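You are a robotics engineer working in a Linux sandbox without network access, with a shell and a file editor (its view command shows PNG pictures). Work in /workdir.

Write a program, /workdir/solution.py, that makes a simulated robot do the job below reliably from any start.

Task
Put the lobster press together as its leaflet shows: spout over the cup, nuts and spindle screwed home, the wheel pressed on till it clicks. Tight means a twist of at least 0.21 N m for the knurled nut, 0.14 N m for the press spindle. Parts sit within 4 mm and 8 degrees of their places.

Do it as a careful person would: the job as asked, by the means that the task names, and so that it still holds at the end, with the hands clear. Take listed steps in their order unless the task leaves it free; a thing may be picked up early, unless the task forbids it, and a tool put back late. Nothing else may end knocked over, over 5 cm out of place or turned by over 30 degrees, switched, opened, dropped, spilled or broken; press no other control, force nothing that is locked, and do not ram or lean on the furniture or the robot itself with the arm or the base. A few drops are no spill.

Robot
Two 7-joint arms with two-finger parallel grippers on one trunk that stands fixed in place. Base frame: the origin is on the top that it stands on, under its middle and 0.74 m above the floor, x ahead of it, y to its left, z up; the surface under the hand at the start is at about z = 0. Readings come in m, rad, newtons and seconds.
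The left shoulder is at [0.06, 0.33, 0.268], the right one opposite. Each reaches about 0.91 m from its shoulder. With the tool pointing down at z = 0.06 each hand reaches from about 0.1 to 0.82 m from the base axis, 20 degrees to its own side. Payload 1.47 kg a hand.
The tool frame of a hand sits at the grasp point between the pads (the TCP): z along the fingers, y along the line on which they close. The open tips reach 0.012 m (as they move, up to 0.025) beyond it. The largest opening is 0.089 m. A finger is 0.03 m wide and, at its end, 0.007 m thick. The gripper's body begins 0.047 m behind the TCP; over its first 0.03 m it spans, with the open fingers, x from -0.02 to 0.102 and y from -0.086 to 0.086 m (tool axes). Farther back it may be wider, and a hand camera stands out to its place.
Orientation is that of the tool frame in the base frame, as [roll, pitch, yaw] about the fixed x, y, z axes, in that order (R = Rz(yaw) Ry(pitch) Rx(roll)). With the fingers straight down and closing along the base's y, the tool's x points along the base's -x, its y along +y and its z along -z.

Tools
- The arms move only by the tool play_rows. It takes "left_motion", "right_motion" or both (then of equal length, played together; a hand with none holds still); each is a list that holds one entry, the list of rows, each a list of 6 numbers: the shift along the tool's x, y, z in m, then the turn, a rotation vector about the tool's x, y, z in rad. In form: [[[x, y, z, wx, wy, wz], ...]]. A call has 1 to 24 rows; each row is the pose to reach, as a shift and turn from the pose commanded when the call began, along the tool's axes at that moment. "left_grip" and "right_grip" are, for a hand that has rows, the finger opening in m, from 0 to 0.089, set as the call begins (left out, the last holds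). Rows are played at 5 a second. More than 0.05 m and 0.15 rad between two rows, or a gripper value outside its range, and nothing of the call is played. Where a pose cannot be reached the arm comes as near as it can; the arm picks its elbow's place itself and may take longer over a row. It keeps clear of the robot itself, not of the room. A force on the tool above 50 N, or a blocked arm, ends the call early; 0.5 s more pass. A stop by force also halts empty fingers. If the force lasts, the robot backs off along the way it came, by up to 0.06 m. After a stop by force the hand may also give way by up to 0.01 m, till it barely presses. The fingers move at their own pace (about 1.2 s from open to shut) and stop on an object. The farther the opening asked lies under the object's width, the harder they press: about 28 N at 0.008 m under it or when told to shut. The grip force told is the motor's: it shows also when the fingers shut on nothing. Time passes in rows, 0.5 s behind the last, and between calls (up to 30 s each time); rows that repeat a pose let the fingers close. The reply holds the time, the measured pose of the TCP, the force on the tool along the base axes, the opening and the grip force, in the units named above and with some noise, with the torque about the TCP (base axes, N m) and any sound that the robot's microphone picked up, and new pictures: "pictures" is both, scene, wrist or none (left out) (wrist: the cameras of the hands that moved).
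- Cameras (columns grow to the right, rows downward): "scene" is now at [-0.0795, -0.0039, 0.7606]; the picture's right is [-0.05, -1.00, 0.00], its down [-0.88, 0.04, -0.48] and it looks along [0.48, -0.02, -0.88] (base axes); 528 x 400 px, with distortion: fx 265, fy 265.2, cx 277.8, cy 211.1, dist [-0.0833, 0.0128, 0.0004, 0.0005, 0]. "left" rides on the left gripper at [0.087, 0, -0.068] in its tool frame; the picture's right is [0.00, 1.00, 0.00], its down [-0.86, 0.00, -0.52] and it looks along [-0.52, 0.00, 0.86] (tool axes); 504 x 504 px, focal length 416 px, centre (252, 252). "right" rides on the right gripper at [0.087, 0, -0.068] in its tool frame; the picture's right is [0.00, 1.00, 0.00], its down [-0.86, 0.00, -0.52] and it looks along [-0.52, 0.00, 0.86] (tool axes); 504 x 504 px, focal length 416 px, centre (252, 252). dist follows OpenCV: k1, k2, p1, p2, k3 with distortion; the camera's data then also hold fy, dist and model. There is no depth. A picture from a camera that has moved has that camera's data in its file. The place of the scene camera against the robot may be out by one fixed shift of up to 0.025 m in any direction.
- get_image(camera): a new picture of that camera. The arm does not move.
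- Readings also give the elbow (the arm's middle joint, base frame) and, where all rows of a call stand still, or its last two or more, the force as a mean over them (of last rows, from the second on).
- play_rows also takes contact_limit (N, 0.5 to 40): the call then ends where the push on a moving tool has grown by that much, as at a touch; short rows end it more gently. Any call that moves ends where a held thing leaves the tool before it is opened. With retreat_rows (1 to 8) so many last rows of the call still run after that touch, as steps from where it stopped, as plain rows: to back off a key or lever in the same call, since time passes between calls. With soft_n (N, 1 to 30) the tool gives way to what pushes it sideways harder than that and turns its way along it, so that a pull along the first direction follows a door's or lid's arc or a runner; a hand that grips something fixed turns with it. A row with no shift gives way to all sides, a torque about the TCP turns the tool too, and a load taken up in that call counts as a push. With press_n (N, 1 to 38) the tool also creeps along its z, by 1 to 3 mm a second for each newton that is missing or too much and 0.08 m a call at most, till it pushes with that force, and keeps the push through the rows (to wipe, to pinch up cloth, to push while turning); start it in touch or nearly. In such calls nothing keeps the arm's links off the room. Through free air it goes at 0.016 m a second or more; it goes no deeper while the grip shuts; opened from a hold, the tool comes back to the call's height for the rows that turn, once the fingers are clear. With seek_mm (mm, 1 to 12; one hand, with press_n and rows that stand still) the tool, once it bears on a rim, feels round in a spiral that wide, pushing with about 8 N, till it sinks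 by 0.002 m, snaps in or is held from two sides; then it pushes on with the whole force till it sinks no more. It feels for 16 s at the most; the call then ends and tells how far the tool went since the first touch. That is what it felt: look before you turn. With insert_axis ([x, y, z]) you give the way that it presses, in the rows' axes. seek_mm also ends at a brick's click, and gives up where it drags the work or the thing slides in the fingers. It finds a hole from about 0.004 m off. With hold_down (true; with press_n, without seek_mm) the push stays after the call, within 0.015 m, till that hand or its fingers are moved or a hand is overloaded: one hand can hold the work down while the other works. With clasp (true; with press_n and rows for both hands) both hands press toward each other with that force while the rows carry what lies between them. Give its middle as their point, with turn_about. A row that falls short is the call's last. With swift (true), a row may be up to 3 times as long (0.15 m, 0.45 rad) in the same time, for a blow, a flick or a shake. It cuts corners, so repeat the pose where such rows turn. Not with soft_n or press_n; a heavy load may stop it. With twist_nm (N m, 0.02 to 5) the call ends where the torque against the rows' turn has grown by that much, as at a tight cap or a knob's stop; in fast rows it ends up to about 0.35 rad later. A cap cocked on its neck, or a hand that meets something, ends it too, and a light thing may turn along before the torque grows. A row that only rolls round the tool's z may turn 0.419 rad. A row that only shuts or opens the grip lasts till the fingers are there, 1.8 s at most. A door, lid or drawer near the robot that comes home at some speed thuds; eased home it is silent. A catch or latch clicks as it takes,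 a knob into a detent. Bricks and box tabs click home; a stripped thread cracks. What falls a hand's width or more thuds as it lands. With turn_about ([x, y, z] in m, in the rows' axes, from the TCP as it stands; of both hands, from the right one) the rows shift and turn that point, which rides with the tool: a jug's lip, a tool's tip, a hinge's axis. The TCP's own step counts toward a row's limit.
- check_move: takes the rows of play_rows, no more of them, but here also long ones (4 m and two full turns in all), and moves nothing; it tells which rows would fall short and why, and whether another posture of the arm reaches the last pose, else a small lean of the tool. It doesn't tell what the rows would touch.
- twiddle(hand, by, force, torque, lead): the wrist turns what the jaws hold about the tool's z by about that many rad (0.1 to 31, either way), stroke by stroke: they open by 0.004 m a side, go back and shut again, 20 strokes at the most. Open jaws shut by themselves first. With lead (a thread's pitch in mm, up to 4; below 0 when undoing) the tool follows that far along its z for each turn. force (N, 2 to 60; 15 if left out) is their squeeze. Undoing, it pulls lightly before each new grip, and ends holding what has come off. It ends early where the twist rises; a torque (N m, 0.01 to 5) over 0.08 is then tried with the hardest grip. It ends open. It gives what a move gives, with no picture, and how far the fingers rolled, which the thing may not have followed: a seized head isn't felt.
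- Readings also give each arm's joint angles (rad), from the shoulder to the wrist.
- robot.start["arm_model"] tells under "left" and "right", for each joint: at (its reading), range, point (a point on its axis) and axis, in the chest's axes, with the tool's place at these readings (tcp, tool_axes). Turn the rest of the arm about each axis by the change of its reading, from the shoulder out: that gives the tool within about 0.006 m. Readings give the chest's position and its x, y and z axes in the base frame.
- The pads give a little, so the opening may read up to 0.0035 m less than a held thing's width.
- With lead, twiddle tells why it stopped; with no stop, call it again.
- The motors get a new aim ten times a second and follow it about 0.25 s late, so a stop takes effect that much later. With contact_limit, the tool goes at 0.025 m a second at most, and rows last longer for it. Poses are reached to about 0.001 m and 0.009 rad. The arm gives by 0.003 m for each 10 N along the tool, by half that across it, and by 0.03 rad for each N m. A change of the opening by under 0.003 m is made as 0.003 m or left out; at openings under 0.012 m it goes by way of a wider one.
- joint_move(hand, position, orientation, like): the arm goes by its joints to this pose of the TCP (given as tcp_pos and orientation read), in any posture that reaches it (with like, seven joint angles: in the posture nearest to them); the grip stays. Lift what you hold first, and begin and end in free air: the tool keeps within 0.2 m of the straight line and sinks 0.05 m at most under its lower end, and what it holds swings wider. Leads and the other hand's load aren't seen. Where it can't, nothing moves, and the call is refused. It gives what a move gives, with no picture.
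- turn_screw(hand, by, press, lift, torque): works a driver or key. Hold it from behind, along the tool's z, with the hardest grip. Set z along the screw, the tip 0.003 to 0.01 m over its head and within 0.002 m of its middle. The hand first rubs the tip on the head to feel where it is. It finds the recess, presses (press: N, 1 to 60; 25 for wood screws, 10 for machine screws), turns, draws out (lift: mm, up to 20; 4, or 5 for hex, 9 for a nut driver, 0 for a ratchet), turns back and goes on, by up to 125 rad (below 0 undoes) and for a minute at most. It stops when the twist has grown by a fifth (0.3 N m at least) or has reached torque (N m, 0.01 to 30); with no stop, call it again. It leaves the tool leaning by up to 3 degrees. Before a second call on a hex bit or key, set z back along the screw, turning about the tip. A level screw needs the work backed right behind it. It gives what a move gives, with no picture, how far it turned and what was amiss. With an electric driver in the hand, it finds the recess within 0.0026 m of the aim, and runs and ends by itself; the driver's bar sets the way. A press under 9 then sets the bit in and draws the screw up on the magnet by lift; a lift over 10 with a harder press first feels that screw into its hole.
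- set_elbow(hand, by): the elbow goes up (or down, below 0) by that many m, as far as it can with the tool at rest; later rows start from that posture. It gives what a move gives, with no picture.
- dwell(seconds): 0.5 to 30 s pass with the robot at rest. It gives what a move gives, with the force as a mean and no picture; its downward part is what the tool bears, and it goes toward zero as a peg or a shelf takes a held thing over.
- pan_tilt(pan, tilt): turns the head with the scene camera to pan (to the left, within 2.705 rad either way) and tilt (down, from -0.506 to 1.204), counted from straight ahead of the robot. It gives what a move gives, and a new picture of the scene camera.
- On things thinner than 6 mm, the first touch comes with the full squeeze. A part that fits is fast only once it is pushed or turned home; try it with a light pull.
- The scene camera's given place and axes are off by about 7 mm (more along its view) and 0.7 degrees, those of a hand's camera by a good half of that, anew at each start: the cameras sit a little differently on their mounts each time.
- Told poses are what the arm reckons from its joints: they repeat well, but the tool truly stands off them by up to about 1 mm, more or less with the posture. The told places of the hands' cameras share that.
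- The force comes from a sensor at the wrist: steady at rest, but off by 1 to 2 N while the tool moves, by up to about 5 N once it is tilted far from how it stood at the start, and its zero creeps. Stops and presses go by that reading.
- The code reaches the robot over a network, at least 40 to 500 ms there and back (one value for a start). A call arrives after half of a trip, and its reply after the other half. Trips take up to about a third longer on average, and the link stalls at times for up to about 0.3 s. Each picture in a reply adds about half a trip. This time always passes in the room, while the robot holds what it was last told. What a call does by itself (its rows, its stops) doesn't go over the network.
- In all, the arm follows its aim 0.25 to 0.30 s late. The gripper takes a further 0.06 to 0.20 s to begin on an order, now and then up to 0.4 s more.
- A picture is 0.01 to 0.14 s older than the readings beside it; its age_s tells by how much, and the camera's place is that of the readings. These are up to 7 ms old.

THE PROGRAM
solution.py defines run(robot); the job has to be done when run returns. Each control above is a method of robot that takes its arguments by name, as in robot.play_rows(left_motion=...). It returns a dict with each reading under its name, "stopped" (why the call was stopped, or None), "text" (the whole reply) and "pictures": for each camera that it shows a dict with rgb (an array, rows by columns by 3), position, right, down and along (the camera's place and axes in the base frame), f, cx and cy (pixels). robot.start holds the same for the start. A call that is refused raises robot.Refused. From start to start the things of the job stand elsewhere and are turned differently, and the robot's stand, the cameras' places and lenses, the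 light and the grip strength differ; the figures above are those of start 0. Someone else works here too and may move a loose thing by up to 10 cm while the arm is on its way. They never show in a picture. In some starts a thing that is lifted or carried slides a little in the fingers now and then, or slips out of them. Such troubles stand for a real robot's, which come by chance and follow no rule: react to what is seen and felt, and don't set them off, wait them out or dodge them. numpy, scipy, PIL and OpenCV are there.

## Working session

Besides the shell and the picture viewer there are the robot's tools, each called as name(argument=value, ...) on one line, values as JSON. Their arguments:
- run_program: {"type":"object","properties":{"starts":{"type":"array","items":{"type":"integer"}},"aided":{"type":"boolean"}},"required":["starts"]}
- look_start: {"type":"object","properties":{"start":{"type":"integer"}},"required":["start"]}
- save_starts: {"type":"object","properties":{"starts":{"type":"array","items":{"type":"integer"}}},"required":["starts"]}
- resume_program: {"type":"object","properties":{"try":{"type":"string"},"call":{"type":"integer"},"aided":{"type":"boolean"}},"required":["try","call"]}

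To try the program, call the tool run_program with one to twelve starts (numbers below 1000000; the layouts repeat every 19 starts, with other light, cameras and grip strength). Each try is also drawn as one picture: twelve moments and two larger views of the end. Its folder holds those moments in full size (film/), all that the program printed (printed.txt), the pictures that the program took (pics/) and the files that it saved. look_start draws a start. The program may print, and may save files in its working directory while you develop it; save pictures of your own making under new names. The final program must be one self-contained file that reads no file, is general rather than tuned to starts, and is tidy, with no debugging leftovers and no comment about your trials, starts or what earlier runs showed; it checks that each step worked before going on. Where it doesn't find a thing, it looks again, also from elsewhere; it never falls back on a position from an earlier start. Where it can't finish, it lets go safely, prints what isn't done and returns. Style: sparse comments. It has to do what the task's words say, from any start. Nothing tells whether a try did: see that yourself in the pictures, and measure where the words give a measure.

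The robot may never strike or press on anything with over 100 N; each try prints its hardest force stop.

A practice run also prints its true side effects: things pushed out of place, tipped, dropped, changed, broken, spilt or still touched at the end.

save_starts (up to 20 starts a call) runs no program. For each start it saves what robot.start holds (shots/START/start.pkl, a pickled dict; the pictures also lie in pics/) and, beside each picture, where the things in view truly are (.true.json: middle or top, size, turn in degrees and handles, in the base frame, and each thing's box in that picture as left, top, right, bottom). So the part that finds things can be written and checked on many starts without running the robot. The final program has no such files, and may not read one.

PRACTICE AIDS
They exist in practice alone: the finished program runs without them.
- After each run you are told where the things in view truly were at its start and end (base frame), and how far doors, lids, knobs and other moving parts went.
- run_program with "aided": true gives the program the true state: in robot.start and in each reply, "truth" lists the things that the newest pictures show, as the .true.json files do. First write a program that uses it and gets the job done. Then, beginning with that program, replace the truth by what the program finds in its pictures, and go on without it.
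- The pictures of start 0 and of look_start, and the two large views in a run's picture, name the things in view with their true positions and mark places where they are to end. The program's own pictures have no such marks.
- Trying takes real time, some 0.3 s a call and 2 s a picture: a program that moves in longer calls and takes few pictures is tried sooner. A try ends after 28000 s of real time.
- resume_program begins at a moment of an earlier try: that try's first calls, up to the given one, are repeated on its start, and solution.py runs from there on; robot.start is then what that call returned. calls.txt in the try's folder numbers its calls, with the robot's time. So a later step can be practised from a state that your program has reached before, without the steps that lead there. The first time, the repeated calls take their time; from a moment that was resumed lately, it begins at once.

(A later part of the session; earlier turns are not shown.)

View /workdir/tmp/sheet0.png

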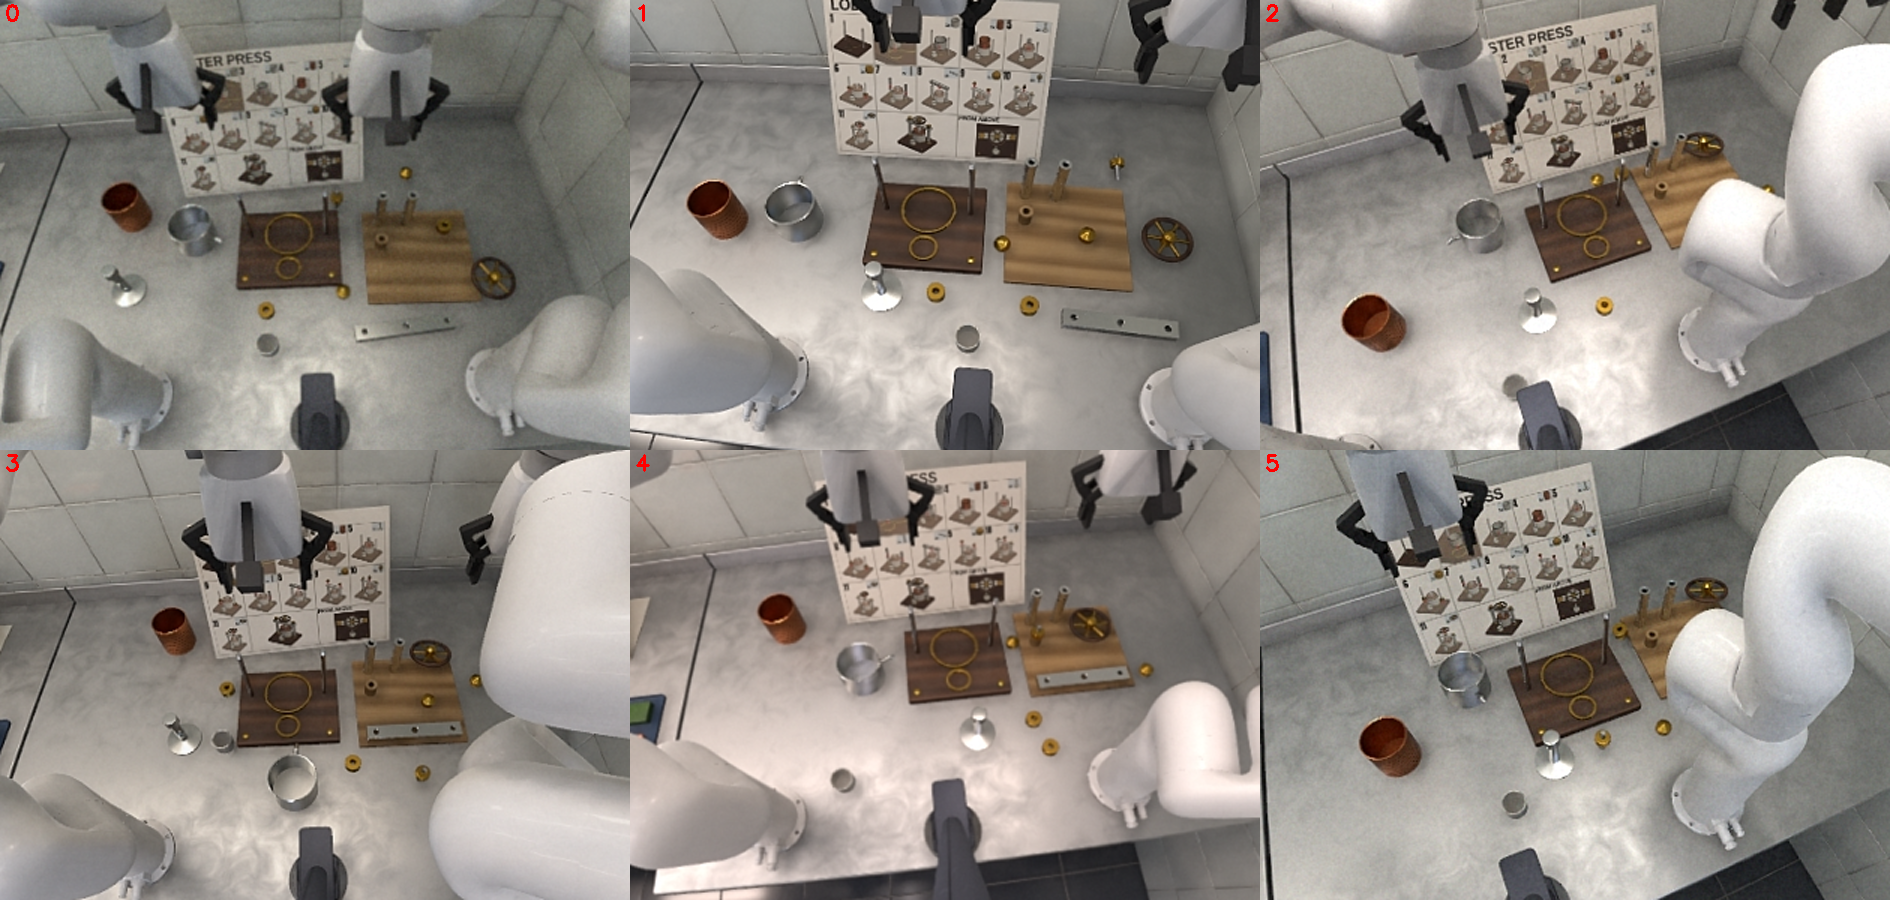

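View /workdir/tmp/sheet1.png

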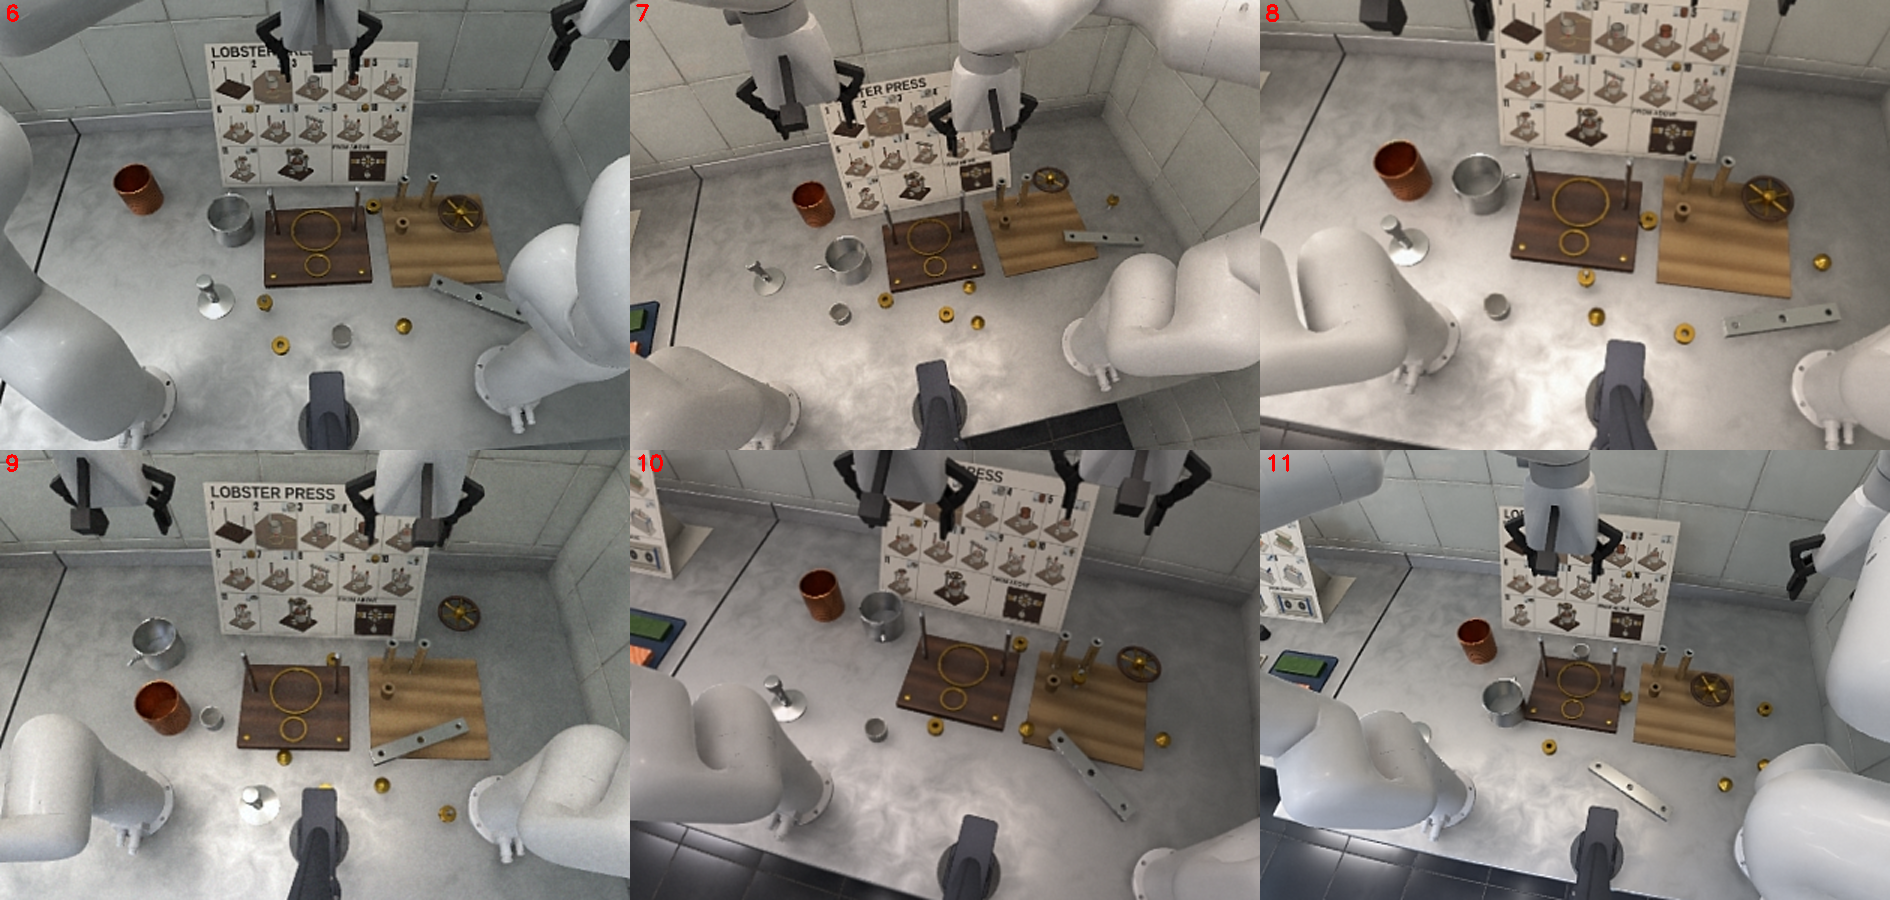

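View /workdir/tmp/sheet2.png

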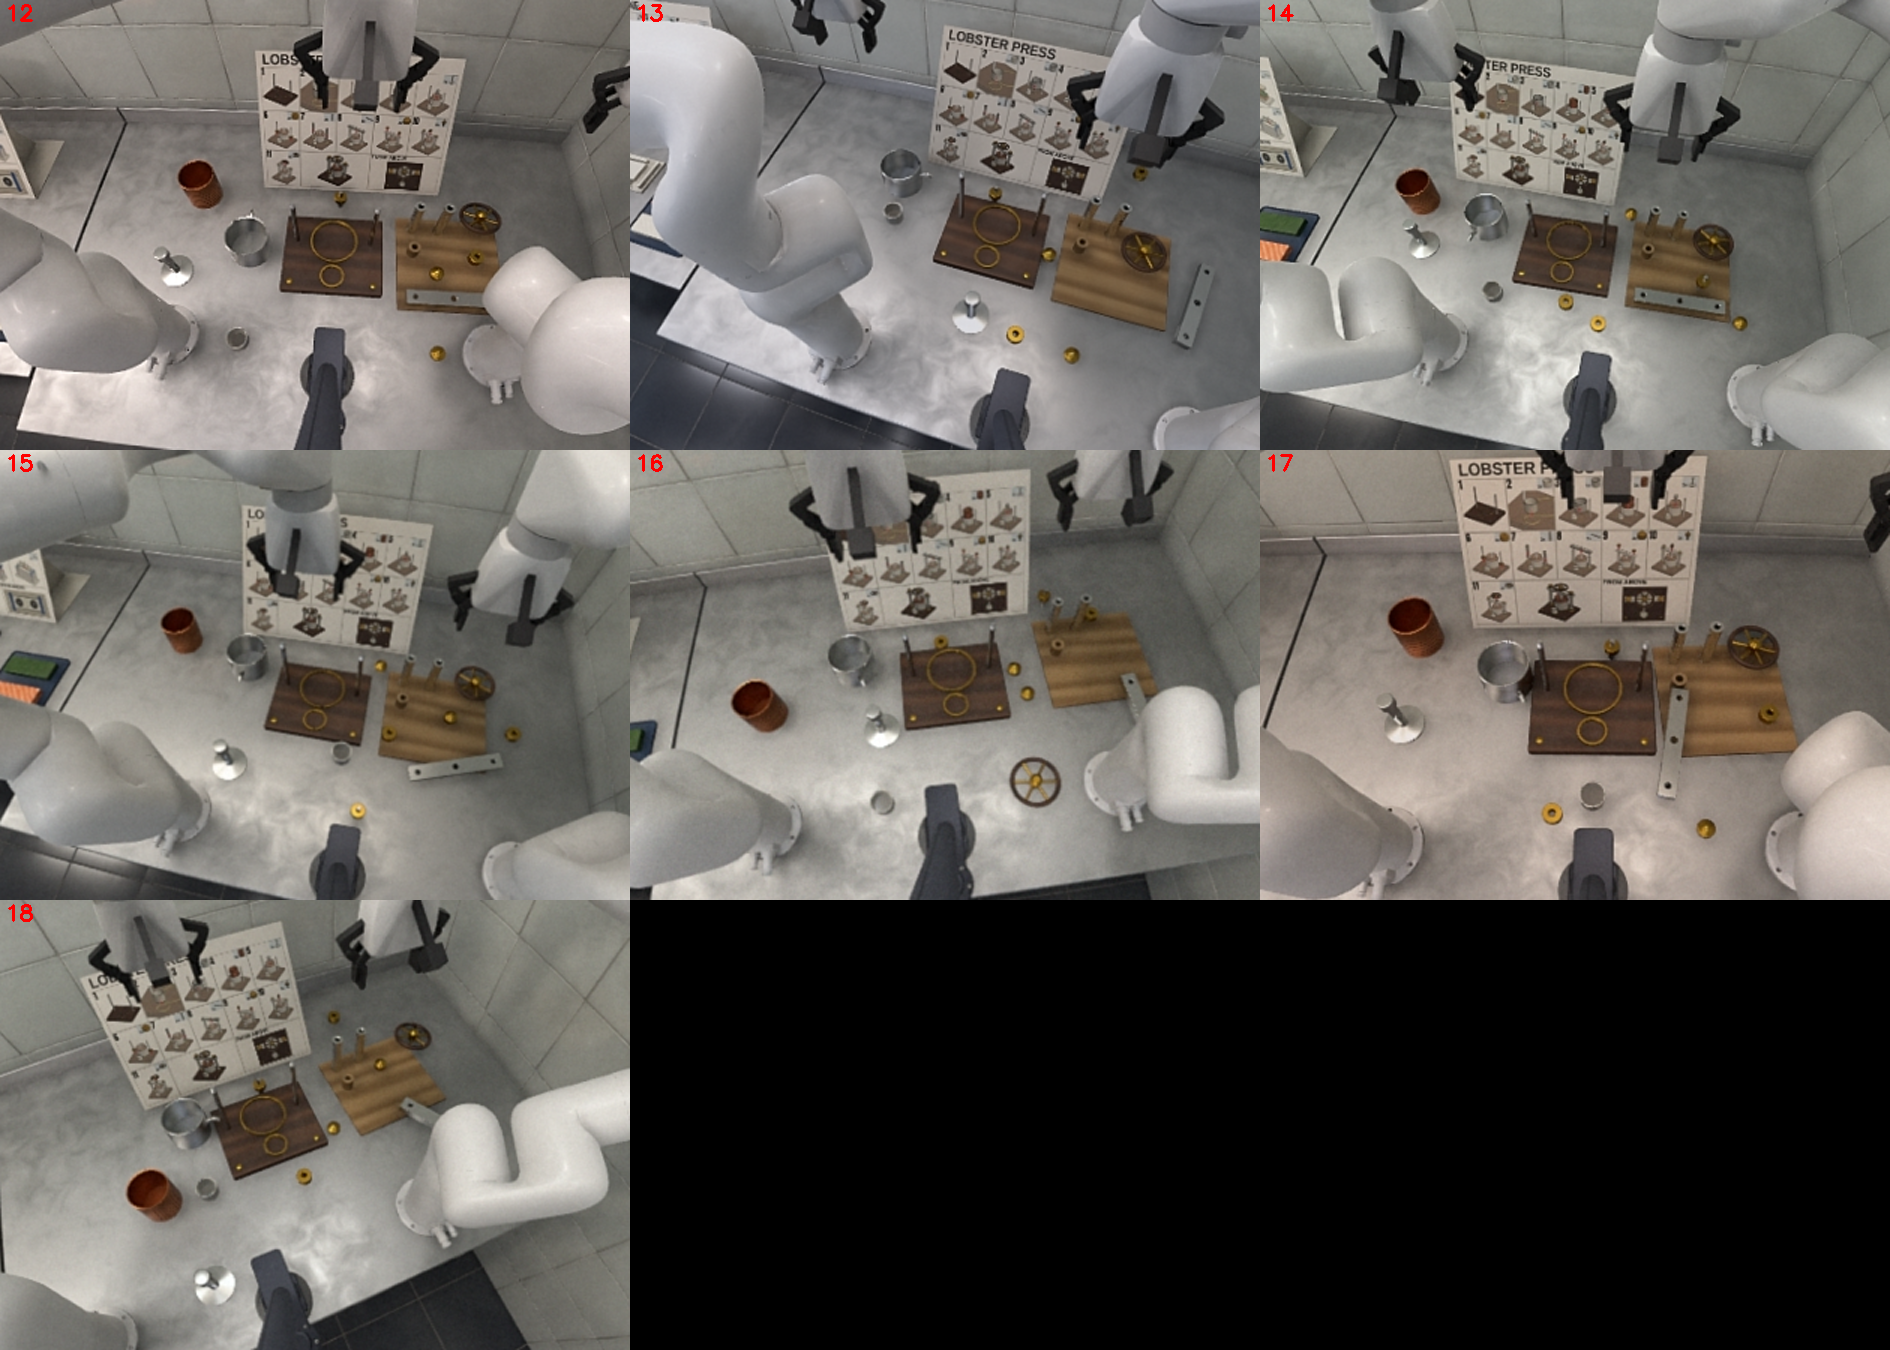

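```bash
cd /workdir; cat > tmp/tr.py <<'E'
import json,collections,pickle
D=collections.defaultdict(list)
for i in range(19):
    seen={}
    for c in ['scene','left','right']:
        for t in json.load(open(f'shots/{i}/pics/000_{c}.true.json'))['things']:
            seen[(t['name'],tuple(t['centre']))]=t
    for t in seen.values(): D[t['name']].append((i,t))
for n,l in D.items():
    print('==',n)
    for i,t in l: print(i,t['centre'],t['size'],t['yaw'],t['tilt'],t['foot_top_z'],{k:v for k,v in t.items() if k not in ('name','centre','size','yaw','tilt','foot_top_z','box')} or '')
E
python3 tmp/tr.py
```

```text
== juice pot
0 [0.39, 0.245, 0.033] [0.092, 0.122, 0.066] -28.0 0 [0.0, 0.066] 
1 [0.37, 0.354, 0.033] [0.092, 0.122, 0.066] 92.0 0 [0.0, 0.066] 
2 [0.419, 0.02, 0.033] [0.092, 0.122, 0.066] -164.0 0 [0.0, 0.066] 
3 [0.191, 0.04, 0.033] [0.092, 0.122, 0.066] 84.0 0 [0.0, 0.066] 
4 [0.351, 0.14, 0.033] [0.092, 0.122, 0.066] 13.0 0 [0.0, 0.066] 
5 [0.429, -0.01, 0.033] [0.092, 0.122, 0.066] -72.0 0 [0.0, 0.066] 
6 [0.428, 0.181, 0.033] [0.092, 0.122, 0.066] 95.0 0 [0.0, 0.066] 
7 [0.352, 0.157, 0.033] [0.092, 0.122, 0.066] -173.0 0 [0.0, 0.066] 
8 [0.348, 0.274, 0.033] [0.092, 0.122, 0.066] 18.0 0 [0.0, 0.066] 
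9 [0.372, 0.355, 0.033] [0.092, 0.122, 0.066] -131.0 0 [0.0, 0.066] 
10 [0.444, 0.296, 0.033] [0.092, 0.122, 0.066] -69.0 0 [0.0, 0.066] 
11 [0.302, 0.256, 0.033] [0.092, 0.122, 0.066] 84.0 0 [0.0, 0.066] 
12 [0.281, 0.189, 0.033] [0.092, 0.122, 0.066] 90.0 0 [0.0, 0.066] 
13 [0.452, 0.333, 0.033] [0.092, 0.122, 0.066] 3.0 0 [0.0, 0.066] 
14 [0.343, 0.31, 0.033] [0.092, 0.122, 0.066] -104.0 0 [0.0, 0.066] 
15 [0.416, 0.292, 0.033] [0.092, 0.122, 0.066] -87.0 0 [0.0, 0.066] 
16 [0.365, 0.155, 0.033] [0.092, 0.122, 0.066] -70.0 0 [0.0, 0.066] 
17 [0.348, 0.151, 0.033] [0.092, 0.122, 0.066] -58.0 0 [0.0, 0.066] 
18 [0.42, 0.052, 0.033] [0.092, 0.122, 0.066] -17.0 0 [0.0, 0.066] 
== strainer basket
0 [0.463, 0.413, 0.041] [0.082, 0.082, 0.082] -158.0 0 [0.0, 0.082] 
1 [0.345, 0.499, 0.041] [0.082, 0.082, 0.082] 14.0 0 [0.0, 0.082] 
2 [0.285, 0.235, 0.041] [0.082, 0.082, 0.082] -96.0 0 [0.0, 0.082] 
3 [0.564, 0.328, 0.041] [0.082, 0.082, 0.082] -130.0 0 [0.0, 0.082] 
4 [0.499, 0.331, 0.041] [0.082, 0.082, 0.082] 79.0 0 [0.0, 0.082] 
5 [0.348, 0.153, 0.041] [0.082, 0.082, 0.082] 45.0 0 [0.0, 0.082] 
6 [0.503, 0.389, 0.041] [0.082, 0.082, 0.082] -150.0 0 [0.0, 0.082] 
7 [0.529, 0.218, 0.041] [0.082, 0.082, 0.082] -80.0 0 [0.0, 0.082] 
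8 [0.352, 0.436, 0.041] [0.082, 0.082, 0.082] -67.0 0 [0.0, 0.082] 
9 [0.233, 0.303, 0.041] [0.082, 0.082, 0.082] 0.0 0 [0.0, 0.082] 
10 [0.474, 0.447, 0.041] [0.082, 0.082, 0.082] 81.0 0 [0.0, 0.082] 
11 [0.445, 0.374, 0.041] [0.082, 0.082, 0.082] 180.0 0 [0.0, 0.082] 
12 [0.403, 0.323, 0.041] [0.082, 0.082, 0.082] -60.0 0 [0.0, 0.082] 
14 [0.397, 0.493, 0.041] [0.082, 0.082, 0.082] 89.0 0 [0.0, 0.082] 
15 [0.474, 0.476, 0.041] [0.082, 0.082, 0.082] -45.0 0 [0.0, 0.082] 
16 [0.292, 0.348, 0.041] [0.082, 0.082, 0.082] -56.0 0 [0.0, 0.082] 
17 [0.452, 0.335, 0.041] [0.082, 0.082, 0.082] 34.0 0 [0.0, 0.082] 
18 [0.282, 0.165, 0.041] [0.082, 0.082, 0.082] -16.0 0 [0.0, 0.082] 
== press ram
0 [0.278, 0.39, 0.049] [0.073, 0.073, 0.098] -132.0 0 [0.0, 0.098] 
1 [0.221, 0.169, 0.049] [0.073, 0.073, 0.098] -122.0 0 [0.0, 0.098] 
2 [0.217, -0.044, 0.049] [0.073, 0.073, 0.098] 152.0 0 [0.0, 0.098] 
3 [0.294, 0.277, 0.049] [0.073, 0.073, 0.098] -8.0 0 [0.0, 0.098] 
4 [0.19, -0.07, 0.049] [0.073, 0.073, 0.098] -10.0 0 [0.0, 0.098] 
5 [0.231, -0.111, 0.049] [0.073, 0.073, 0.098] -124.0 0 [0.0, 0.098] 
6 [0.246, 0.208, 0.049] [0.073, 0.073, 0.098] -46.0 0 [0.0, 0.098] 
7 [0.357, 0.338, 0.049] [0.073, 0.073, 0.098] 87.0 0 [0.0, 0.098] 
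8 [0.218, 0.399, 0.049] [0.073, 0.073, 0.098] 106.0 0 [0.0, 0.098] 
9 [0.062, 0.111, 0.049] [0.073, 0.073, 0.098] 147.0 0 [0.0, 0.098] 
10 [0.218, 0.422, 0.049] [0.073, 0.073, 0.098] 60.0 0 [0.0, 0.098] 
11 [0.183, 0.45, 0.049] [0.073, 0.073, 0.098] 61.0 0 [0.0, 0.098] 
12 [0.201, 0.344, 0.049] [0.073, 0.073, 0.098] -96.0 0 [0.0, 0.098] 
13 [0.179, 0.101, 0.049] [0.073, 0.073, 0.098] 26.0 0 [0.0, 0.098] 
14 [0.276, 0.444, 0.049] [0.073, 0.073, 0.098] -118.0 0 [0.0, 0.098] 
15 [0.177, 0.261, 0.049] [0.073, 0.073, 0.098] 169.0 0 [0.0, 0.098] 
16 [0.226, 0.108, 0.049] [0.073, 0.073, 0.098] -165.0 0 [0.0, 0.098] 
17 [0.271, 0.336, 0.049] [0.073, 0.073, 0.098] 132.0 0 [0.0, 0.098] 
18 [0.08, 0.111, 0.049] [0.073, 0.073, 0.098] -116.0 0 [0.0, 0.098] 
== sauce cup
0 [0.149, 0.093, 0.016] [0.042, 0.042, 0.031] 6.0 0 [0.0, 0.031] 
1 [0.144, 0.012, 0.016] [0.042, 0.042, 0.031] 171.0 0 [0.0, 0.031] 
2 [0.099, 0.031, 0.016] [0.042, 0.042, 0.031] 161.0 0 [0.0, 0.031] 
3 [0.278, 0.19, 0.016] [0.042, 0.042, 0.031] 154.0 0 [0.0, 0.031] 
4 [0.118, 0.195, 0.016] [0.042, 0.042, 0.031] 47.0 0 [0.0, 0.031] 
5 [0.175, -0.019, 0.016] [0.042, 0.042, 0.031] 162.0 0 [0.0, 0.031] 
6 [0.157, -0.034, 0.016] [0.042, 0.042, 0.031] 68.0 0 [0.0, 0.031] 
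7 [0.237, 0.173, 0.016] [0.042, 0.042, 0.031] -66.0 0 [0.0, 0.031] 
8 [0.126, 0.214, 0.016] [0.042, 0.042, 0.031] 148.0 0 [0.0, 0.031] 
9 [0.225, 0.215, 0.016] [0.042, 0.042, 0.031] -134.0 0 [0.0, 0.031] 
10 [0.207, 0.229, 0.016] [0.042, 0.042, 0.031] -177.0 0 [0.0, 0.031] 
11 [0.47, 0.114, 0.016] [0.042, 0.042, 0.031] -129.0 0 [0.0, 0.031] 
12 [0.06, 0.182, 0.016] [0.042, 0.042, 0.031] -81.0 0 [0.0, 0.031] 
13 [0.352, 0.331, 0.016] [0.042, 0.042, 0.031] 131.0 0 [0.0, 0.031] 
14 [0.185, 0.244, 0.016] [0.042, 0.042, 0.031] 94.0 0 [0.0, 0.031] 
15 [0.239, 0.034, 0.016] [0.042, 0.042, 0.031] -20.0 0 [0.0, 0.031] 
16 [0.076, 0.111, 0.016] [0.042, 0.042, 0.031] -125.0 0 [0.0, 0.031] 
17 [0.144, 0.002, 0.016] [0.042, 0.042, 0.031] 7.0 0 [0.0, 0.031] 
18 [0.266, 0.068, 0.016] [0.042, 0.042, 0.031] -96.0 0 [0.0, 0.031] 
== column foot
0 [0.392, -0.283, 0.017] [0.032, 0.032, 0.018] -138.0 0 [0.008, 0.026] 
0 [0.219, 0.099, 0.009] [0.032, 0.032, 0.018] 83.0 0 [0.0, 0.018] 
1 [0.225, 0.074, 0.009] [0.032, 0.032, 0.018] -71.0 0 [0.0, 0.018] 
1 [0.212, -0.089, 0.009] [0.032, 0.032, 0.018] 171.0 0 [0.0, 0.018] 
2 [0.468, -0.321, 0.009] [0.032, 0.032, 0.018] -98.0 0 [0.0, 0.018] 
2 [0.187, -0.168, 0.009] [0.032, 0.032, 0.018] 0.0 0 [0.0, 0.018] 
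3 [0.412, 0.194, 0.009] [0.032, 0.032, 0.018] 35.0 0 [0.0, 0.018] 
3 [0.219, -0.076, 0.009] [0.032, 0.032, 0.018] 97.0 0 [0.0, 0.018] 
4 [0.203, -0.187, 0.009] [0.032, 0.032, 0.018] 35.0 0 [0.0, 0.018] 
4 [0.14, -0.208, 0.009] [0.032, 0.032, 0.018] -113.0 0 [0.0, 0.018] 
5 [0.454, -0.343, 0.013] [0.032, 0.032, 0.018] 122.0 16 [-0.002, 0.028] 
5 [0.26, -0.656, 0.009] [0.032, 0.032, 0.018] -148.0 0 [0.0, 0.018] 
6 [0.148, 0.08, 0.009] [0.032, 0.032, 0.018] -90.0 0 [0.0, 0.018] 
6 [0.45, -0.125, 0.009] [0.032, 0.032, 0.018] 167.0 0 [0.0, 0.018] 
7 [0.191, -0.049, 0.009] [0.032, 0.032, 0.018] 27.0 0 [0.0, 0.018] 
7 [0.251, 0.075, 0.009] [0.032, 0.032, 0.018] -151.0 0 [0.0, 0.018] 
8 [0.121, -0.095, 0.009] [0.032, 0.032, 0.018] 87.0 0 [0.0, 0.018] 
8 [0.321, -0.021, 0.009] [0.032, 0.032, 0.018] -77.0 0 [0.0, 0.018] 
9 [0.364, -0.021, 0.009] [0.032, 0.032, 0.018] -105.0 0 [0.0, 0.018] 
10 [0.244, 0.124, 0.009] [0.032, 0.032, 0.018] 12.0 0 [0.0, 0.018] 
10 [0.478, 0.002, 0.009] [0.032, 0.032, 0.018] 66.0 0 [0.0, 0.018] 
11 [0.209, 0.138, 0.009] [0.032, 0.032, 0.018] -166.0 0 [0.0, 0.018] 
11 [0.389, -0.346, 0.009] [0.032, 0.032, 0.018] 56.0 0 [0.0, 0.018] 
12 [0.269, -0.309, 0.017] [0.032, 0.032, 0.018] 3.0 0 [0.008, 0.026] 
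12 [0.25, -0.45, 0.009] [0.032, 0.032, 0.018] 104.0 0 [0.0, 0.018] 
13 [0.641, -0.192, 0.009] [0.032, 0.032, 0.018] -103.0 0 [0.0, 0.018] 
13 [0.164, 0.009, 0.009] [0.032, 0.032, 0.018] -22.0 0 [0.0, 0.018] 
14 [0.155, 0.008, 0.009] [0.032, 0.032, 0.018] 130.0 0 [0.0, 0.018] 
14 [0.191, 0.083, 0.009] [0.032, 0.032, 0.018] -40.0 0 [0.0, 0.018] 
15 [0.304, -0.059, 0.017] [0.032, 0.032, 0.018] -95.0 0 [0.008, 0.026] 
15 [0.359, -0.333, 0.009] [0.032, 0.032, 0.018] 167.0 0 [0.0, 0.018] 
16 [0.416, -0.032, 0.009] [0.032, 0.032, 0.018] -5.0 0 [0.0, 0.018] 
16 [0.445, -0.38, 0.017] [0.032, 0.032, 0.018] -96.0 0 [0.008, 0.026] 
17 [0.116, 0.066, 0.009] [0.032, 0.032, 0.018] -160.0 0 [0.0, 0.018] 
17 [0.292, -0.302, 0.017] [0.032, 0.032, 0.018] -135.0 0 [0.008, 0.026] 
18 [0.611, -0.369, 0.009] [0.032, 0.032, 0.018] 89.0 0 [0.0, 0.018] 
18 [0.217, -0.126, 0.009] [0.032, 0.032, 0.018] -107.0 0 [0.0, 0.018] 
== fluted column
0 [0.415, -0.142, 0.058] [0.022, 0.022, 0.1] -91.0 0 [0.008, 0.108] 
0 [0.413, -0.202, 0.058] [0.022, 0.022, 0.1] -91.0 0 [0.008, 0.108] 
1 [0.446, -0.078, 0.058] [0.022, 0.022, 0.1] -90.0 0 [0.008, 0.108] 
1 [0.446, -0.138, 0.058] [0.022, 0.022, 0.1] -90.0 0 [0.008, 0.108] 
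2 [0.446, -0.378, 0.058] [0.022, 0.022, 0.1] -90.0 0 [0.008, 0.108] 
2 [0.446, -0.438, 0.058] [0.022, 0.022, 0.1] -90.0 0 [0.008, 0.108] 
3 [0.446, -0.128, 0.058] [0.022, 0.022, 0.1] -90.0 0 [0.008, 0.108] 
3 [0.446, -0.188, 0.058] [0.022, 0.022, 0.1] -90.0 0 [0.008, 0.108] 
4 [0.446, -0.228, 0.058] [0.022, 0.022, 0.1] -90.0 0 [0.008, 0.108] 
4 [0.446, -0.288, 0.058] [0.022, 0.022, 0.1] -90.0 0 [0.008, 0.108] 
5 [0.461, -0.393, 0.058] [0.022, 0.022, 0.1] -93.0 0 [0.008, 0.108] 
5 [0.458, -0.453, 0.058] [0.022, 0.022, 0.1] -93.0 0 [0.008, 0.108] 
6 [0.446, -0.178, 0.058] [0.022, 0.022, 0.1] -90.0 0 [0.008, 0.108] 
6 [0.446, -0.238, 0.058] [0.022, 0.022, 0.1] -90.0 0 [0.008, 0.108] 
7 [0.446, -0.232, 0.058] [0.022, 0.022, 0.1] -90.0 0 [0.008, 0.108] 
7 [0.446, -0.292, 0.058] [0.022, 0.022, 0.1] -90.0 0 [0.008, 0.108] 
8 [0.396, -0.078, 0.058] [0.022, 0.022, 0.1] -90.0 0 [0.008, 0.108] 
8 [0.396, -0.138, 0.058] [0.022, 0.022, 0.1] -90.0 0 [0.008, 0.108] 
9 [0.346, -0.128, 0.058] [0.022, 0.022, 0.1] -90.0 0 [0.008, 0.108] 
9 [0.346, -0.188, 0.058] [0.022, 0.022, 0.1] -90.0 0 [0.008, 0.108] 
10 [0.446, -0.078, 0.058] [0.022, 0.022, 0.1] -90.0 0 [0.008, 0.108] 
10 [0.446, -0.138, 0.058] [0.022, 0.022, 0.1] -90.0 0 [0.008, 0.108] 
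11 [0.446, -0.078, 0.058] [0.022, 0.022, 0.1] -90.0 0 [0.008, 0.108] 
11 [0.446, -0.138, 0.058] [0.022, 0.022, 0.1] -90.0 0 [0.008, 0.108] 
12 [0.335, -0.17, 0.058] [0.022, 0.022, 0.1] -90.0 0 [0.008, 0.108] 
12 [0.335, -0.23, 0.058] [0.022, 0.022, 0.1] -90.0 0 [0.008, 0.108] 
13 [0.446, -0.078, 0.058] [0.022, 0.022, 0.1] -90.0 0 [0.008, 0.108] 
13 [0.446, -0.138, 0.058] [0.022, 0.022, 0.1] -90.0 0 [0.008, 0.108] 
14 [0.396, -0.078, 0.058] [0.022, 0.022, 0.1] -90.0 0 [0.008, 0.108] 
14 [0.396, -0.138, 0.058] [0.022, 0.022, 0.1] -90.0 0 [0.008, 0.108] 
15 [0.446, -0.078, 0.058] [0.022, 0.022, 0.1] -90.0 0 [0.008, 0.108] 
15 [0.446, -0.138, 0.058] [0.022, 0.022, 0.1] -90.0 0 [0.008, 0.108] 
16 [0.419, -0.278, 0.058] [0.022, 0.022, 0.1] -89.0 0 [0.008, 0.108] 
16 [0.42, -0.338, 0.058] [0.022, 0.022, 0.1] -89.0 0 [0.008, 0.108] 
17 [0.407, -0.144, 0.058] [0.022, 0.022, 0.1] -87.0 0 [0.008, 0.108] 
17 [0.41, -0.204, 0.058] [0.022, 0.022, 0.1] -87.0 0 [0.008, 0.108] 
18 [0.452, -0.304, 0.058] [0.022, 0.022, 0.1] -87.0 0 [0.008, 0.108] 
18 [0.454, -0.364, 0.058] [0.022, 0.022, 0.1] -87.0 0 [0.008, 0.108] 
== press bridge
0 [0.173, -0.17, 0.009] [0.196, 0.03, 0.018] -85.0 0 [0.0, 0.018] 
1 [0.19, -0.243, 0.009] [0.196, 0.03, 0.018] -93.0 0 [0.0, 0.018] 
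3 [0.28, -0.208, 0.017] [0.196, 0.03, 0.018] -90.0 0 [0.008, 0.026] 
4 [0.28, -0.308, 0.017] [0.196, 0.03, 0.018] -90.0 0 [0.008, 0.026] 
5 [0.166, -0.518, 0.009] [0.196, 0.03, 0.018] -92.0 0 [0.0, 0.018] 
6 [0.218, -0.305, 0.014] [0.196, 0.03, 0.018] 64.0 5 [0.0, 0.028] 
7 [0.297, -0.452, 0.015] [0.196, 0.03, 0.018] 78.0 4 [0.0, 0.031] 
8 [0.164, -0.252, 0.009] [0.196, 0.03, 0.018] -75.0 0 [0.0, 0.018] 
9 [0.186, -0.185, 0.017] [0.196, 0.03, 0.018] -69.0 0 [0.008, 0.026] 
10 [0.221, -0.174, 0.014] [0.196, 0.03, 0.018] -127.0 4 [0.0, 0.029] 
11 [0.146, -0.048, 0.009] [0.196, 0.03, 0.018] 64.0 0 [0.0, 0.018] 
12 [0.169, -0.25, 0.017] [0.196, 0.03, 0.018] -90.0 0 [0.008, 0.026] 
13 [0.33, -0.328, 0.009] [0.196, 0.03, 0.018] -14.0 0 [0.0, 0.018] 
14 [0.23, -0.158, 0.017] [0.196, 0.03, 0.018] -90.0 0 [0.008, 0.026] 
15 [0.253, -0.203, 0.017] [0.196, 0.03, 0.018] -72.0 10 [0.0, 0.033] 
16 [0.179, -0.42, 0.014] [0.196, 0.03, 0.018] 6.0 3 [0.0, 0.029] 
17 [0.239, -0.132, 0.017] [0.196, 0.03, 0.018] 170.0 0 [0.008, 0.026] 
18 [0.212, -0.454, 0.014] [0.196, 0.03, 0.018] 34.0 3 [0.0, 0.028] 
== knurled nut
0 [0.253, -0.055, 0.013] [0.029, 0.029, 0.025] 127.0 0 [0.0, 0.025] 
0 [0.55, -0.223, 0.013] [0.029, 0.029, 0.025] 85.0 0 [0.0, 0.025] 
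1 [0.357, -0.193, 0.021] [0.029, 0.029, 0.025] -101.0 0 [0.008, 0.033] 
1 [0.328, -0.036, 0.018] [0.029, 0.029, 0.025] 100.0 33 [-0.001, 0.038] 
2 [0.47, -0.263, 0.013] [0.029, 0.029, 0.025] 177.0 0 [0.0, 0.025] 
2 [0.313, -0.612, 0.013] [0.029, 0.029, 0.025] 172.0 0 [0.0, 0.025] 
3 [0.404, -0.373, 0.013] [0.029, 0.029, 0.025] -22.0 0 [0.0, 0.025] 
3 [0.352, -0.25, 0.021] [0.029, 0.029, 0.025] 90.0 0 [0.008, 0.033] 
4 [0.393, -0.178, 0.013] [0.029, 0.029, 0.025] -76.0 0 [0.0, 0.025] 
4 [0.289, -0.457, 0.013] [0.029, 0.029, 0.025] 94.0 0 [0.0, 0.025] 
5 [0.213, -0.322, 0.013] [0.029, 0.029, 0.025] 156.0 0 [0.0, 0.025] 
5 [0.299, -0.503, 0.021] [0.029, 0.029, 0.025] -53.0 0 [0.008, 0.033] 
6 [0.172, -0.153, 0.013] [0.029, 0.029, 0.025] 13.0 0 [0.0, 0.025] 
7 [0.159, -0.11, 0.013] [0.029, 0.029, 0.025] 159.0 0 [0.0, 0.025] 
7 [0.244, -0.112, 0.013] [0.029, 0.029, 0.025] 49.0 0 [0.0, 0.025] 
8 [0.132, 0.049, 0.013] [0.029, 0.029, 0.025] 166.0 0 [0.0, 0.025] 
8 [0.278, -0.329, 0.013] [0.029, 0.029, 0.025] -172.0 0 [0.0, 0.025] 
9 [0.152, 0.07, 0.013] [0.029, 0.029, 0.025] 91.0 0 [0.0, 0.025] 
9 [0.102, -0.112, 0.013] [0.029, 0.029, 0.025] 58.0 0 [0.0, 0.025] 
10 [0.279, -0.046, 0.021] [0.029, 0.029, 0.025] -150.0 0 [0.008, 0.033] 
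10 [0.326, -0.306, 0.013] [0.029, 0.029, 0.025] 155.0 0 [0.0, 0.025] 
11 [0.187, -0.248, 0.013] [0.029, 0.029, 0.025] 124.0 0 [0.0, 0.025] 
11 [0.243, -0.336, 0.013] [0.029, 0.029, 0.025] -133.0 0 [0.0, 0.025] 
12 [0.226, -0.22, 0.021] [0.029, 0.029, 0.025] -138.0 0 [0.008, 0.033] 
12 [0.058, -0.215, 0.013] [0.029, 0.029, 0.025] 136.0 0 [0.0, 0.025] 
13 [0.354, -0.019, 0.013] [0.029, 0.029, 0.025] 19.0 0 [0.0, 0.025] 
13 [0.156, -0.101, 0.013] [0.029, 0.029, 0.025] -73.0 0 [0.0, 0.025] 
14 [0.442, -0.031, 0.013] [0.029, 0.029, 0.025] -54.0 0 [0.0, 0.025] 
14 [0.206, -0.294, 0.013] [0.029, 0.029, 0.025] 13.0 0 [0.0, 0.025] 
15 [0.484, -0.021, 0.013] [0.029, 0.029, 0.025] -131.0 0 [0.0, 0.025] 
15 [0.37, -0.19, 0.021] [0.029, 0.029, 0.025] -137.0 0 [0.008, 0.033] 
16 [0.329, -0.181, 0.013] [0.029, 0.029, 0.025] 24.0 0 [0.0, 0.025] 
16 [0.267, -0.197, 0.013] [0.029, 0.029, 0.025] -111.0 0 [0.0, 0.025] 
17 [0.095, -0.176, 0.013] [0.029, 0.029, 0.025] -168.0 0 [0.0, 0.025] 
17 [0.248, -0.438, 0.013] [0.029, 0.029, 0.025] 107.0 0 [0.0, 0.025] 
18 [0.3, -0.23, 0.013] [0.029, 0.029, 0.025] 172.0 0 [0.0, 0.025] 
18 [0.413, -0.404, 0.021] [0.029, 0.029, 0.025] 72.0 0 [0.008, 0.033] 
== press spindle
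0 [0.468, -0.053, 0.029] [0.028, 0.028, 0.058] -169.0 0 [0.0, 0.058] 
1 [0.529, -0.265, 0.013] [0.028, 0.028, 0.058] -147.0 74 [-0.01, 0.037] 
3 [0.182, -0.207, 0.029] [0.028, 0.028, 0.058] -60.0 0 [0.0, 0.058] 
4 [0.388, -0.228, 0.038] [0.028, 0.028, 0.058] -90.0 0 [0.009, 0.067] 
5 [0.224, -0.202, 0.029] [0.028, 0.028, 0.058] 144.0 0 [0.0, 0.058] 
6 [0.224, 0.107, 0.029] [0.028, 0.028, 0.058] -147.0 0 [0.0, 0.058] 
7 [0.39, -0.512, 0.029] [0.028, 0.028, 0.058] 105.0 0 [0.0, 0.058] 
8 [0.188, 0.074, 0.029] [0.028, 0.028, 0.058] -27.0 0 [0.0, 0.058] 
9 [0.047, -0.22, 0.029] [0.028, 0.028, 0.058] 160.0 0 [0.0, 0.058] 
10 [0.403, -0.125, 0.037] [0.028, 0.028, 0.058] -32.0 0 [0.008, 0.066] 
11 [0.351, -0.013, 0.029] [0.028, 0.028, 0.058] 82.0 0 [0.0, 0.058] 
12 [0.392, -0.005, 0.029] [0.028, 0.028, 0.058] 153.0 0 [0.0, 0.058] 
13 [0.456, 0.126, 0.029] [0.028, 0.028, 0.058] -15.0 0 [0.0, 0.058] 
14 [0.275, -0.201, 0.037] [0.028, 0.028, 0.058] 12.0 0 [0.008, 0.066] 
15 [0.121, -0.018, 0.029] [0.028, 0.028, 0.058] -171.0 0 [0.0, 0.058] 
16 [0.497, -0.279, 0.029] [0.028, 0.028, 0.058] 100.0 0 [0.0, 0.058] 
17 [0.414, -0.03, 0.029] [0.028, 0.028, 0.058] -3.0 0 [0.0, 0.058] 
18 [0.457, -0.114, 0.029] [0.028, 0.028, 0.058] 172.0 0 [0.0, 0.058] 
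== hand wheel
0 [0.268, -0.368, 0.015] [0.103, 0.103, 0.027] -25.0 6 [-0.006, 0.035] 
1 [0.367, -0.348, 0.014] [0.103, 0.103, 0.027] -155.0 0 [0.0, 0.027] 
2 [0.483, -0.536, 0.02] [0.103, 0.103, 0.027] 165.0 14 [-0.008, 0.048] 
3 [0.485, -0.279, 0.02] [0.103, 0.103, 0.027] 83.0 13 [-0.006, 0.046] 
4 [0.418, -0.363, 0.022] [0.103, 0.103, 0.027] -90.0 0 [0.008, 0.035] 
5 [0.49, -0.577, 0.02] [0.103, 0.103, 0.027] -115.0 13 [-0.009, 0.048] 
6 [0.418, -0.313, 0.022] [0.103, 0.103, 0.027] -90.0 0 [0.008, 0.035] 
7 [0.507, -0.393, 0.015] [0.103, 0.103, 0.027] 98.0 6 [-0.005, 0.034] 
8 [0.393, -0.234, 0.022] [0.103, 0.103, 0.027] 112.0 0 [0.008, 0.035] 
9 [0.495, -0.302, 0.014] [0.103, 0.103, 0.027] 106.0 0 [0.0, 0.027] 
10 [0.494, -0.252, 0.015] [0.103, 0.103, 0.027] 12.0 6 [-0.006, 0.036] 
11 [0.418, -0.213, 0.022] [0.103, 0.103, 0.027] -90.0 0 [0.008, 0.035] 
12 [0.375, -0.332, 0.02] [0.103, 0.103, 0.027] 71.0 13 [-0.008, 0.048] 
13 [0.418, -0.213, 0.022] [0.103, 0.103, 0.027] -90.0 0 [0.008, 0.035] 
14 [0.395, -0.231, 0.022] [0.103, 0.103, 0.027] -70.0 0 [0.008, 0.035] 
15 [0.475, -0.245, 0.022] [0.103, 0.103, 0.027] -174.0 0 [0.008, 0.035] 
16 [0.082, -0.176, 0.014] [0.103, 0.103, 0.027] 83.0 0 [0.0, 0.027] 
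17 [0.431, -0.296, 0.022] [0.103, 0.103, 0.027] 75.0 0 [0.008, 0.035] 
18 [0.471, -0.529, 0.015] [0.103, 0.103, 0.027] 138.0 6 [-0.006, 0.035] 
== lobster press leaflet
0 [0.619, 0.095, 0.133] [0.42, 0.193, 0.265] -87.0 0 [0.0, 0.265] 
1 [0.62, 0.104, 0.133] [0.42, 0.193, 0.265] -90.0 0 [0.0, 0.265] 
2 [0.611, -0.247, 0.133] [0.42, 0.193, 0.265] -90.0 0 [0.0, 0.265] 
3 [0.615, 0.027, 0.133] [0.42, 0.193, 0.265] -86.0 0 [0.0, 0.265] 
4 [0.596, -0.016, 0.133] [0.42, 0.193, 0.265] -89.0 0 [0.0, 0.265] 
5 [0.621, -0.156, 0.133] [0.42, 0.193, 0.265] -90.0 0 [0.0, 0.265] 
6 [0.616, -0.002, 0.133] [0.42, 0.193, 0.265] -92.0 0 [0.0, 0.265] 
7 [0.597, -0.072, 0.133] [0.42, 0.193, 0.265] -88.0 0 [0.0, 0.265] 
8 [0.557, 0.073, 0.133] [0.42, 0.193, 0.265] -89.0 0 [0.0, 0.265] 
9 [0.521, 0.013, 0.133] [0.42, 0.193, 0.265] -92.0 0 [0.0, 0.265] 
10 [0.631, 0.132, 0.133] [0.42, 0.193, 0.265] -91.0 0 [0.0, 0.265] 
11 [0.628, 0.132, 0.133] [0.42, 0.193, 0.265] -89.0 0 [0.0, 0.265] 
12 [0.529, -0.028, 0.133] [0.42, 0.193, 0.265] -89.0 0 [0.0, 0.265] 
13 [0.62, 0.102, 0.133] [0.42, 0.193, 0.265] -91.0 0 [0.0, 0.265] 
14 [0.566, 0.221, 0.133] [0.42, 0.193, 0.265] -92.0 0 [0.0, 0.265] 
15 [0.627, 0.13, 0.133] [0.42, 0.193, 0.265] -89.0 0 [0.0, 0.265] 
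16 [0.573, -0.031, 0.133] [0.42, 0.193, 0.265] -90.0 0 [0.0, 0.265] 
17 [0.578, 0.031, 0.133] [0.42, 0.193, 0.265] -89.0 0 [0.0, 0.265] 
18 [0.618, -0.058, 0.133] [0.42, 0.193, 0.265] -90.0 0 [0.0, 0.265] 
== parts board
0 [0.333, -0.22, 0.019] [0.23, 0.22, 0.038] -91.0 0 [0.0, 0.038] 
1 [0.366, -0.158, 0.019] [0.23, 0.22, 0.038] -90.0 0 [0.0, 0.038] 
2 [0.366, -0.458, 0.019] [0.23, 0.22, 0.038] -90.0 0 [0.0, 0.038] 
3 [0.366, -0.208, 0.019] [0.23, 0.22, 0.038] -90.0 0 [0.0, 0.038] 
4 [0.366, -0.308, 0.019] [0.23, 0.22, 0.038] -90.0 0 [0.0, 0.038] 
5 [0.377, -0.469, 0.019] [0.23, 0.22, 0.038] -93.0 0 [0.0, 0.038] 
6 [0.366, -0.258, 0.019] [0.23, 0.22, 0.038] -90.0 0 [0.0, 0.038] 
7 [0.366, -0.313, 0.019] [0.23, 0.22, 0.038] -90.0 0 [0.0, 0.038] 
8 [0.316, -0.158, 0.019] [0.23, 0.22, 0.038] -90.0 0 [0.0, 0.038] 
9 [0.266, -0.208, 0.019] [0.23, 0.22, 0.038] -90.0 0 [0.0, 0.038] 
10 [0.366, -0.158, 0.019] [0.23, 0.22, 0.038] -90.0 0 [0.0, 0.038] 
11 [0.366, -0.158, 0.019] [0.23, 0.22, 0.038] -90.0 0 [0.0, 0.038] 
12 [0.255, -0.25, 0.019] [0.23, 0.22, 0.038] -90.0 0 [0.0, 0.038] 
13 [0.366, -0.158, 0.019] [0.23, 0.22, 0.038] -90.0 0 [0.0, 0.038] 
14 [0.316, -0.158, 0.019] [0.23, 0.22, 0.038] -90.0 0 [0.0, 0.038] 
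15 [0.366, -0.158, 0.019] [0.23, 0.22, 0.038] -90.0 0 [0.0, 0.038] 
16 [0.34, -0.359, 0.019] [0.23, 0.22, 0.038] -89.0 0 [0.0, 0.038] 
17 [0.331, -0.228, 0.019] [0.23, 0.22, 0.038] -87.0 0 [0.0, 0.038] 
18 [0.375, -0.388, 0.019] [0.23, 0.22, 0.038] -87.0 0 [0.0, 0.038] 
```

look_start(start=1)

```text
clock: 0.0
left_tcp_pos: [0.3826, 0.0849, 0.3954]
left_orientation: [-3.14, 0.002, 3.141]
left_contact_force: [0.0, 0.0, 0.0]
left_torque: [0.0, 0.0, 0.0]
left_finger_gap: 0.0888
left_grip_force: 0.1
left_joint angles: [0.648, -0.225, 0.002, 1.798, 0.0, 1.566, -2.491]
left_elbow: [0.0489, 0.339, 0.565]
right_tcp_pos: [0.3329, -0.2075, 0.4134]
right_orientation: [3.141, 0.002, -3.142]
right_contact_force: [0.0, 0.0, 0.0]
right_torque: [0.0, 0.0, 0.0]
right_finger_gap: 0.0888
right_grip_force: 0.1
right_joint angles: [0.351, -0.553, 0.047, 2.011, 0.024, 1.681, -2.749]
right_elbow: [-0.044, -0.3651, 0.5451]
chest position: [0.0, -0.0001, 0.2679]
chest axes: [[1.0, -0.0002, 0.0], [0.0002, 1.0, 0.0], [0.0, 0.0, 1.0]]
head pan, tilt: [0.094, 1.089]
pictures: runs/002_start1/pics/000_scene.png, runs/002_start1/pics/000_right.png, runs/002_start1/pics/000_left.png
```

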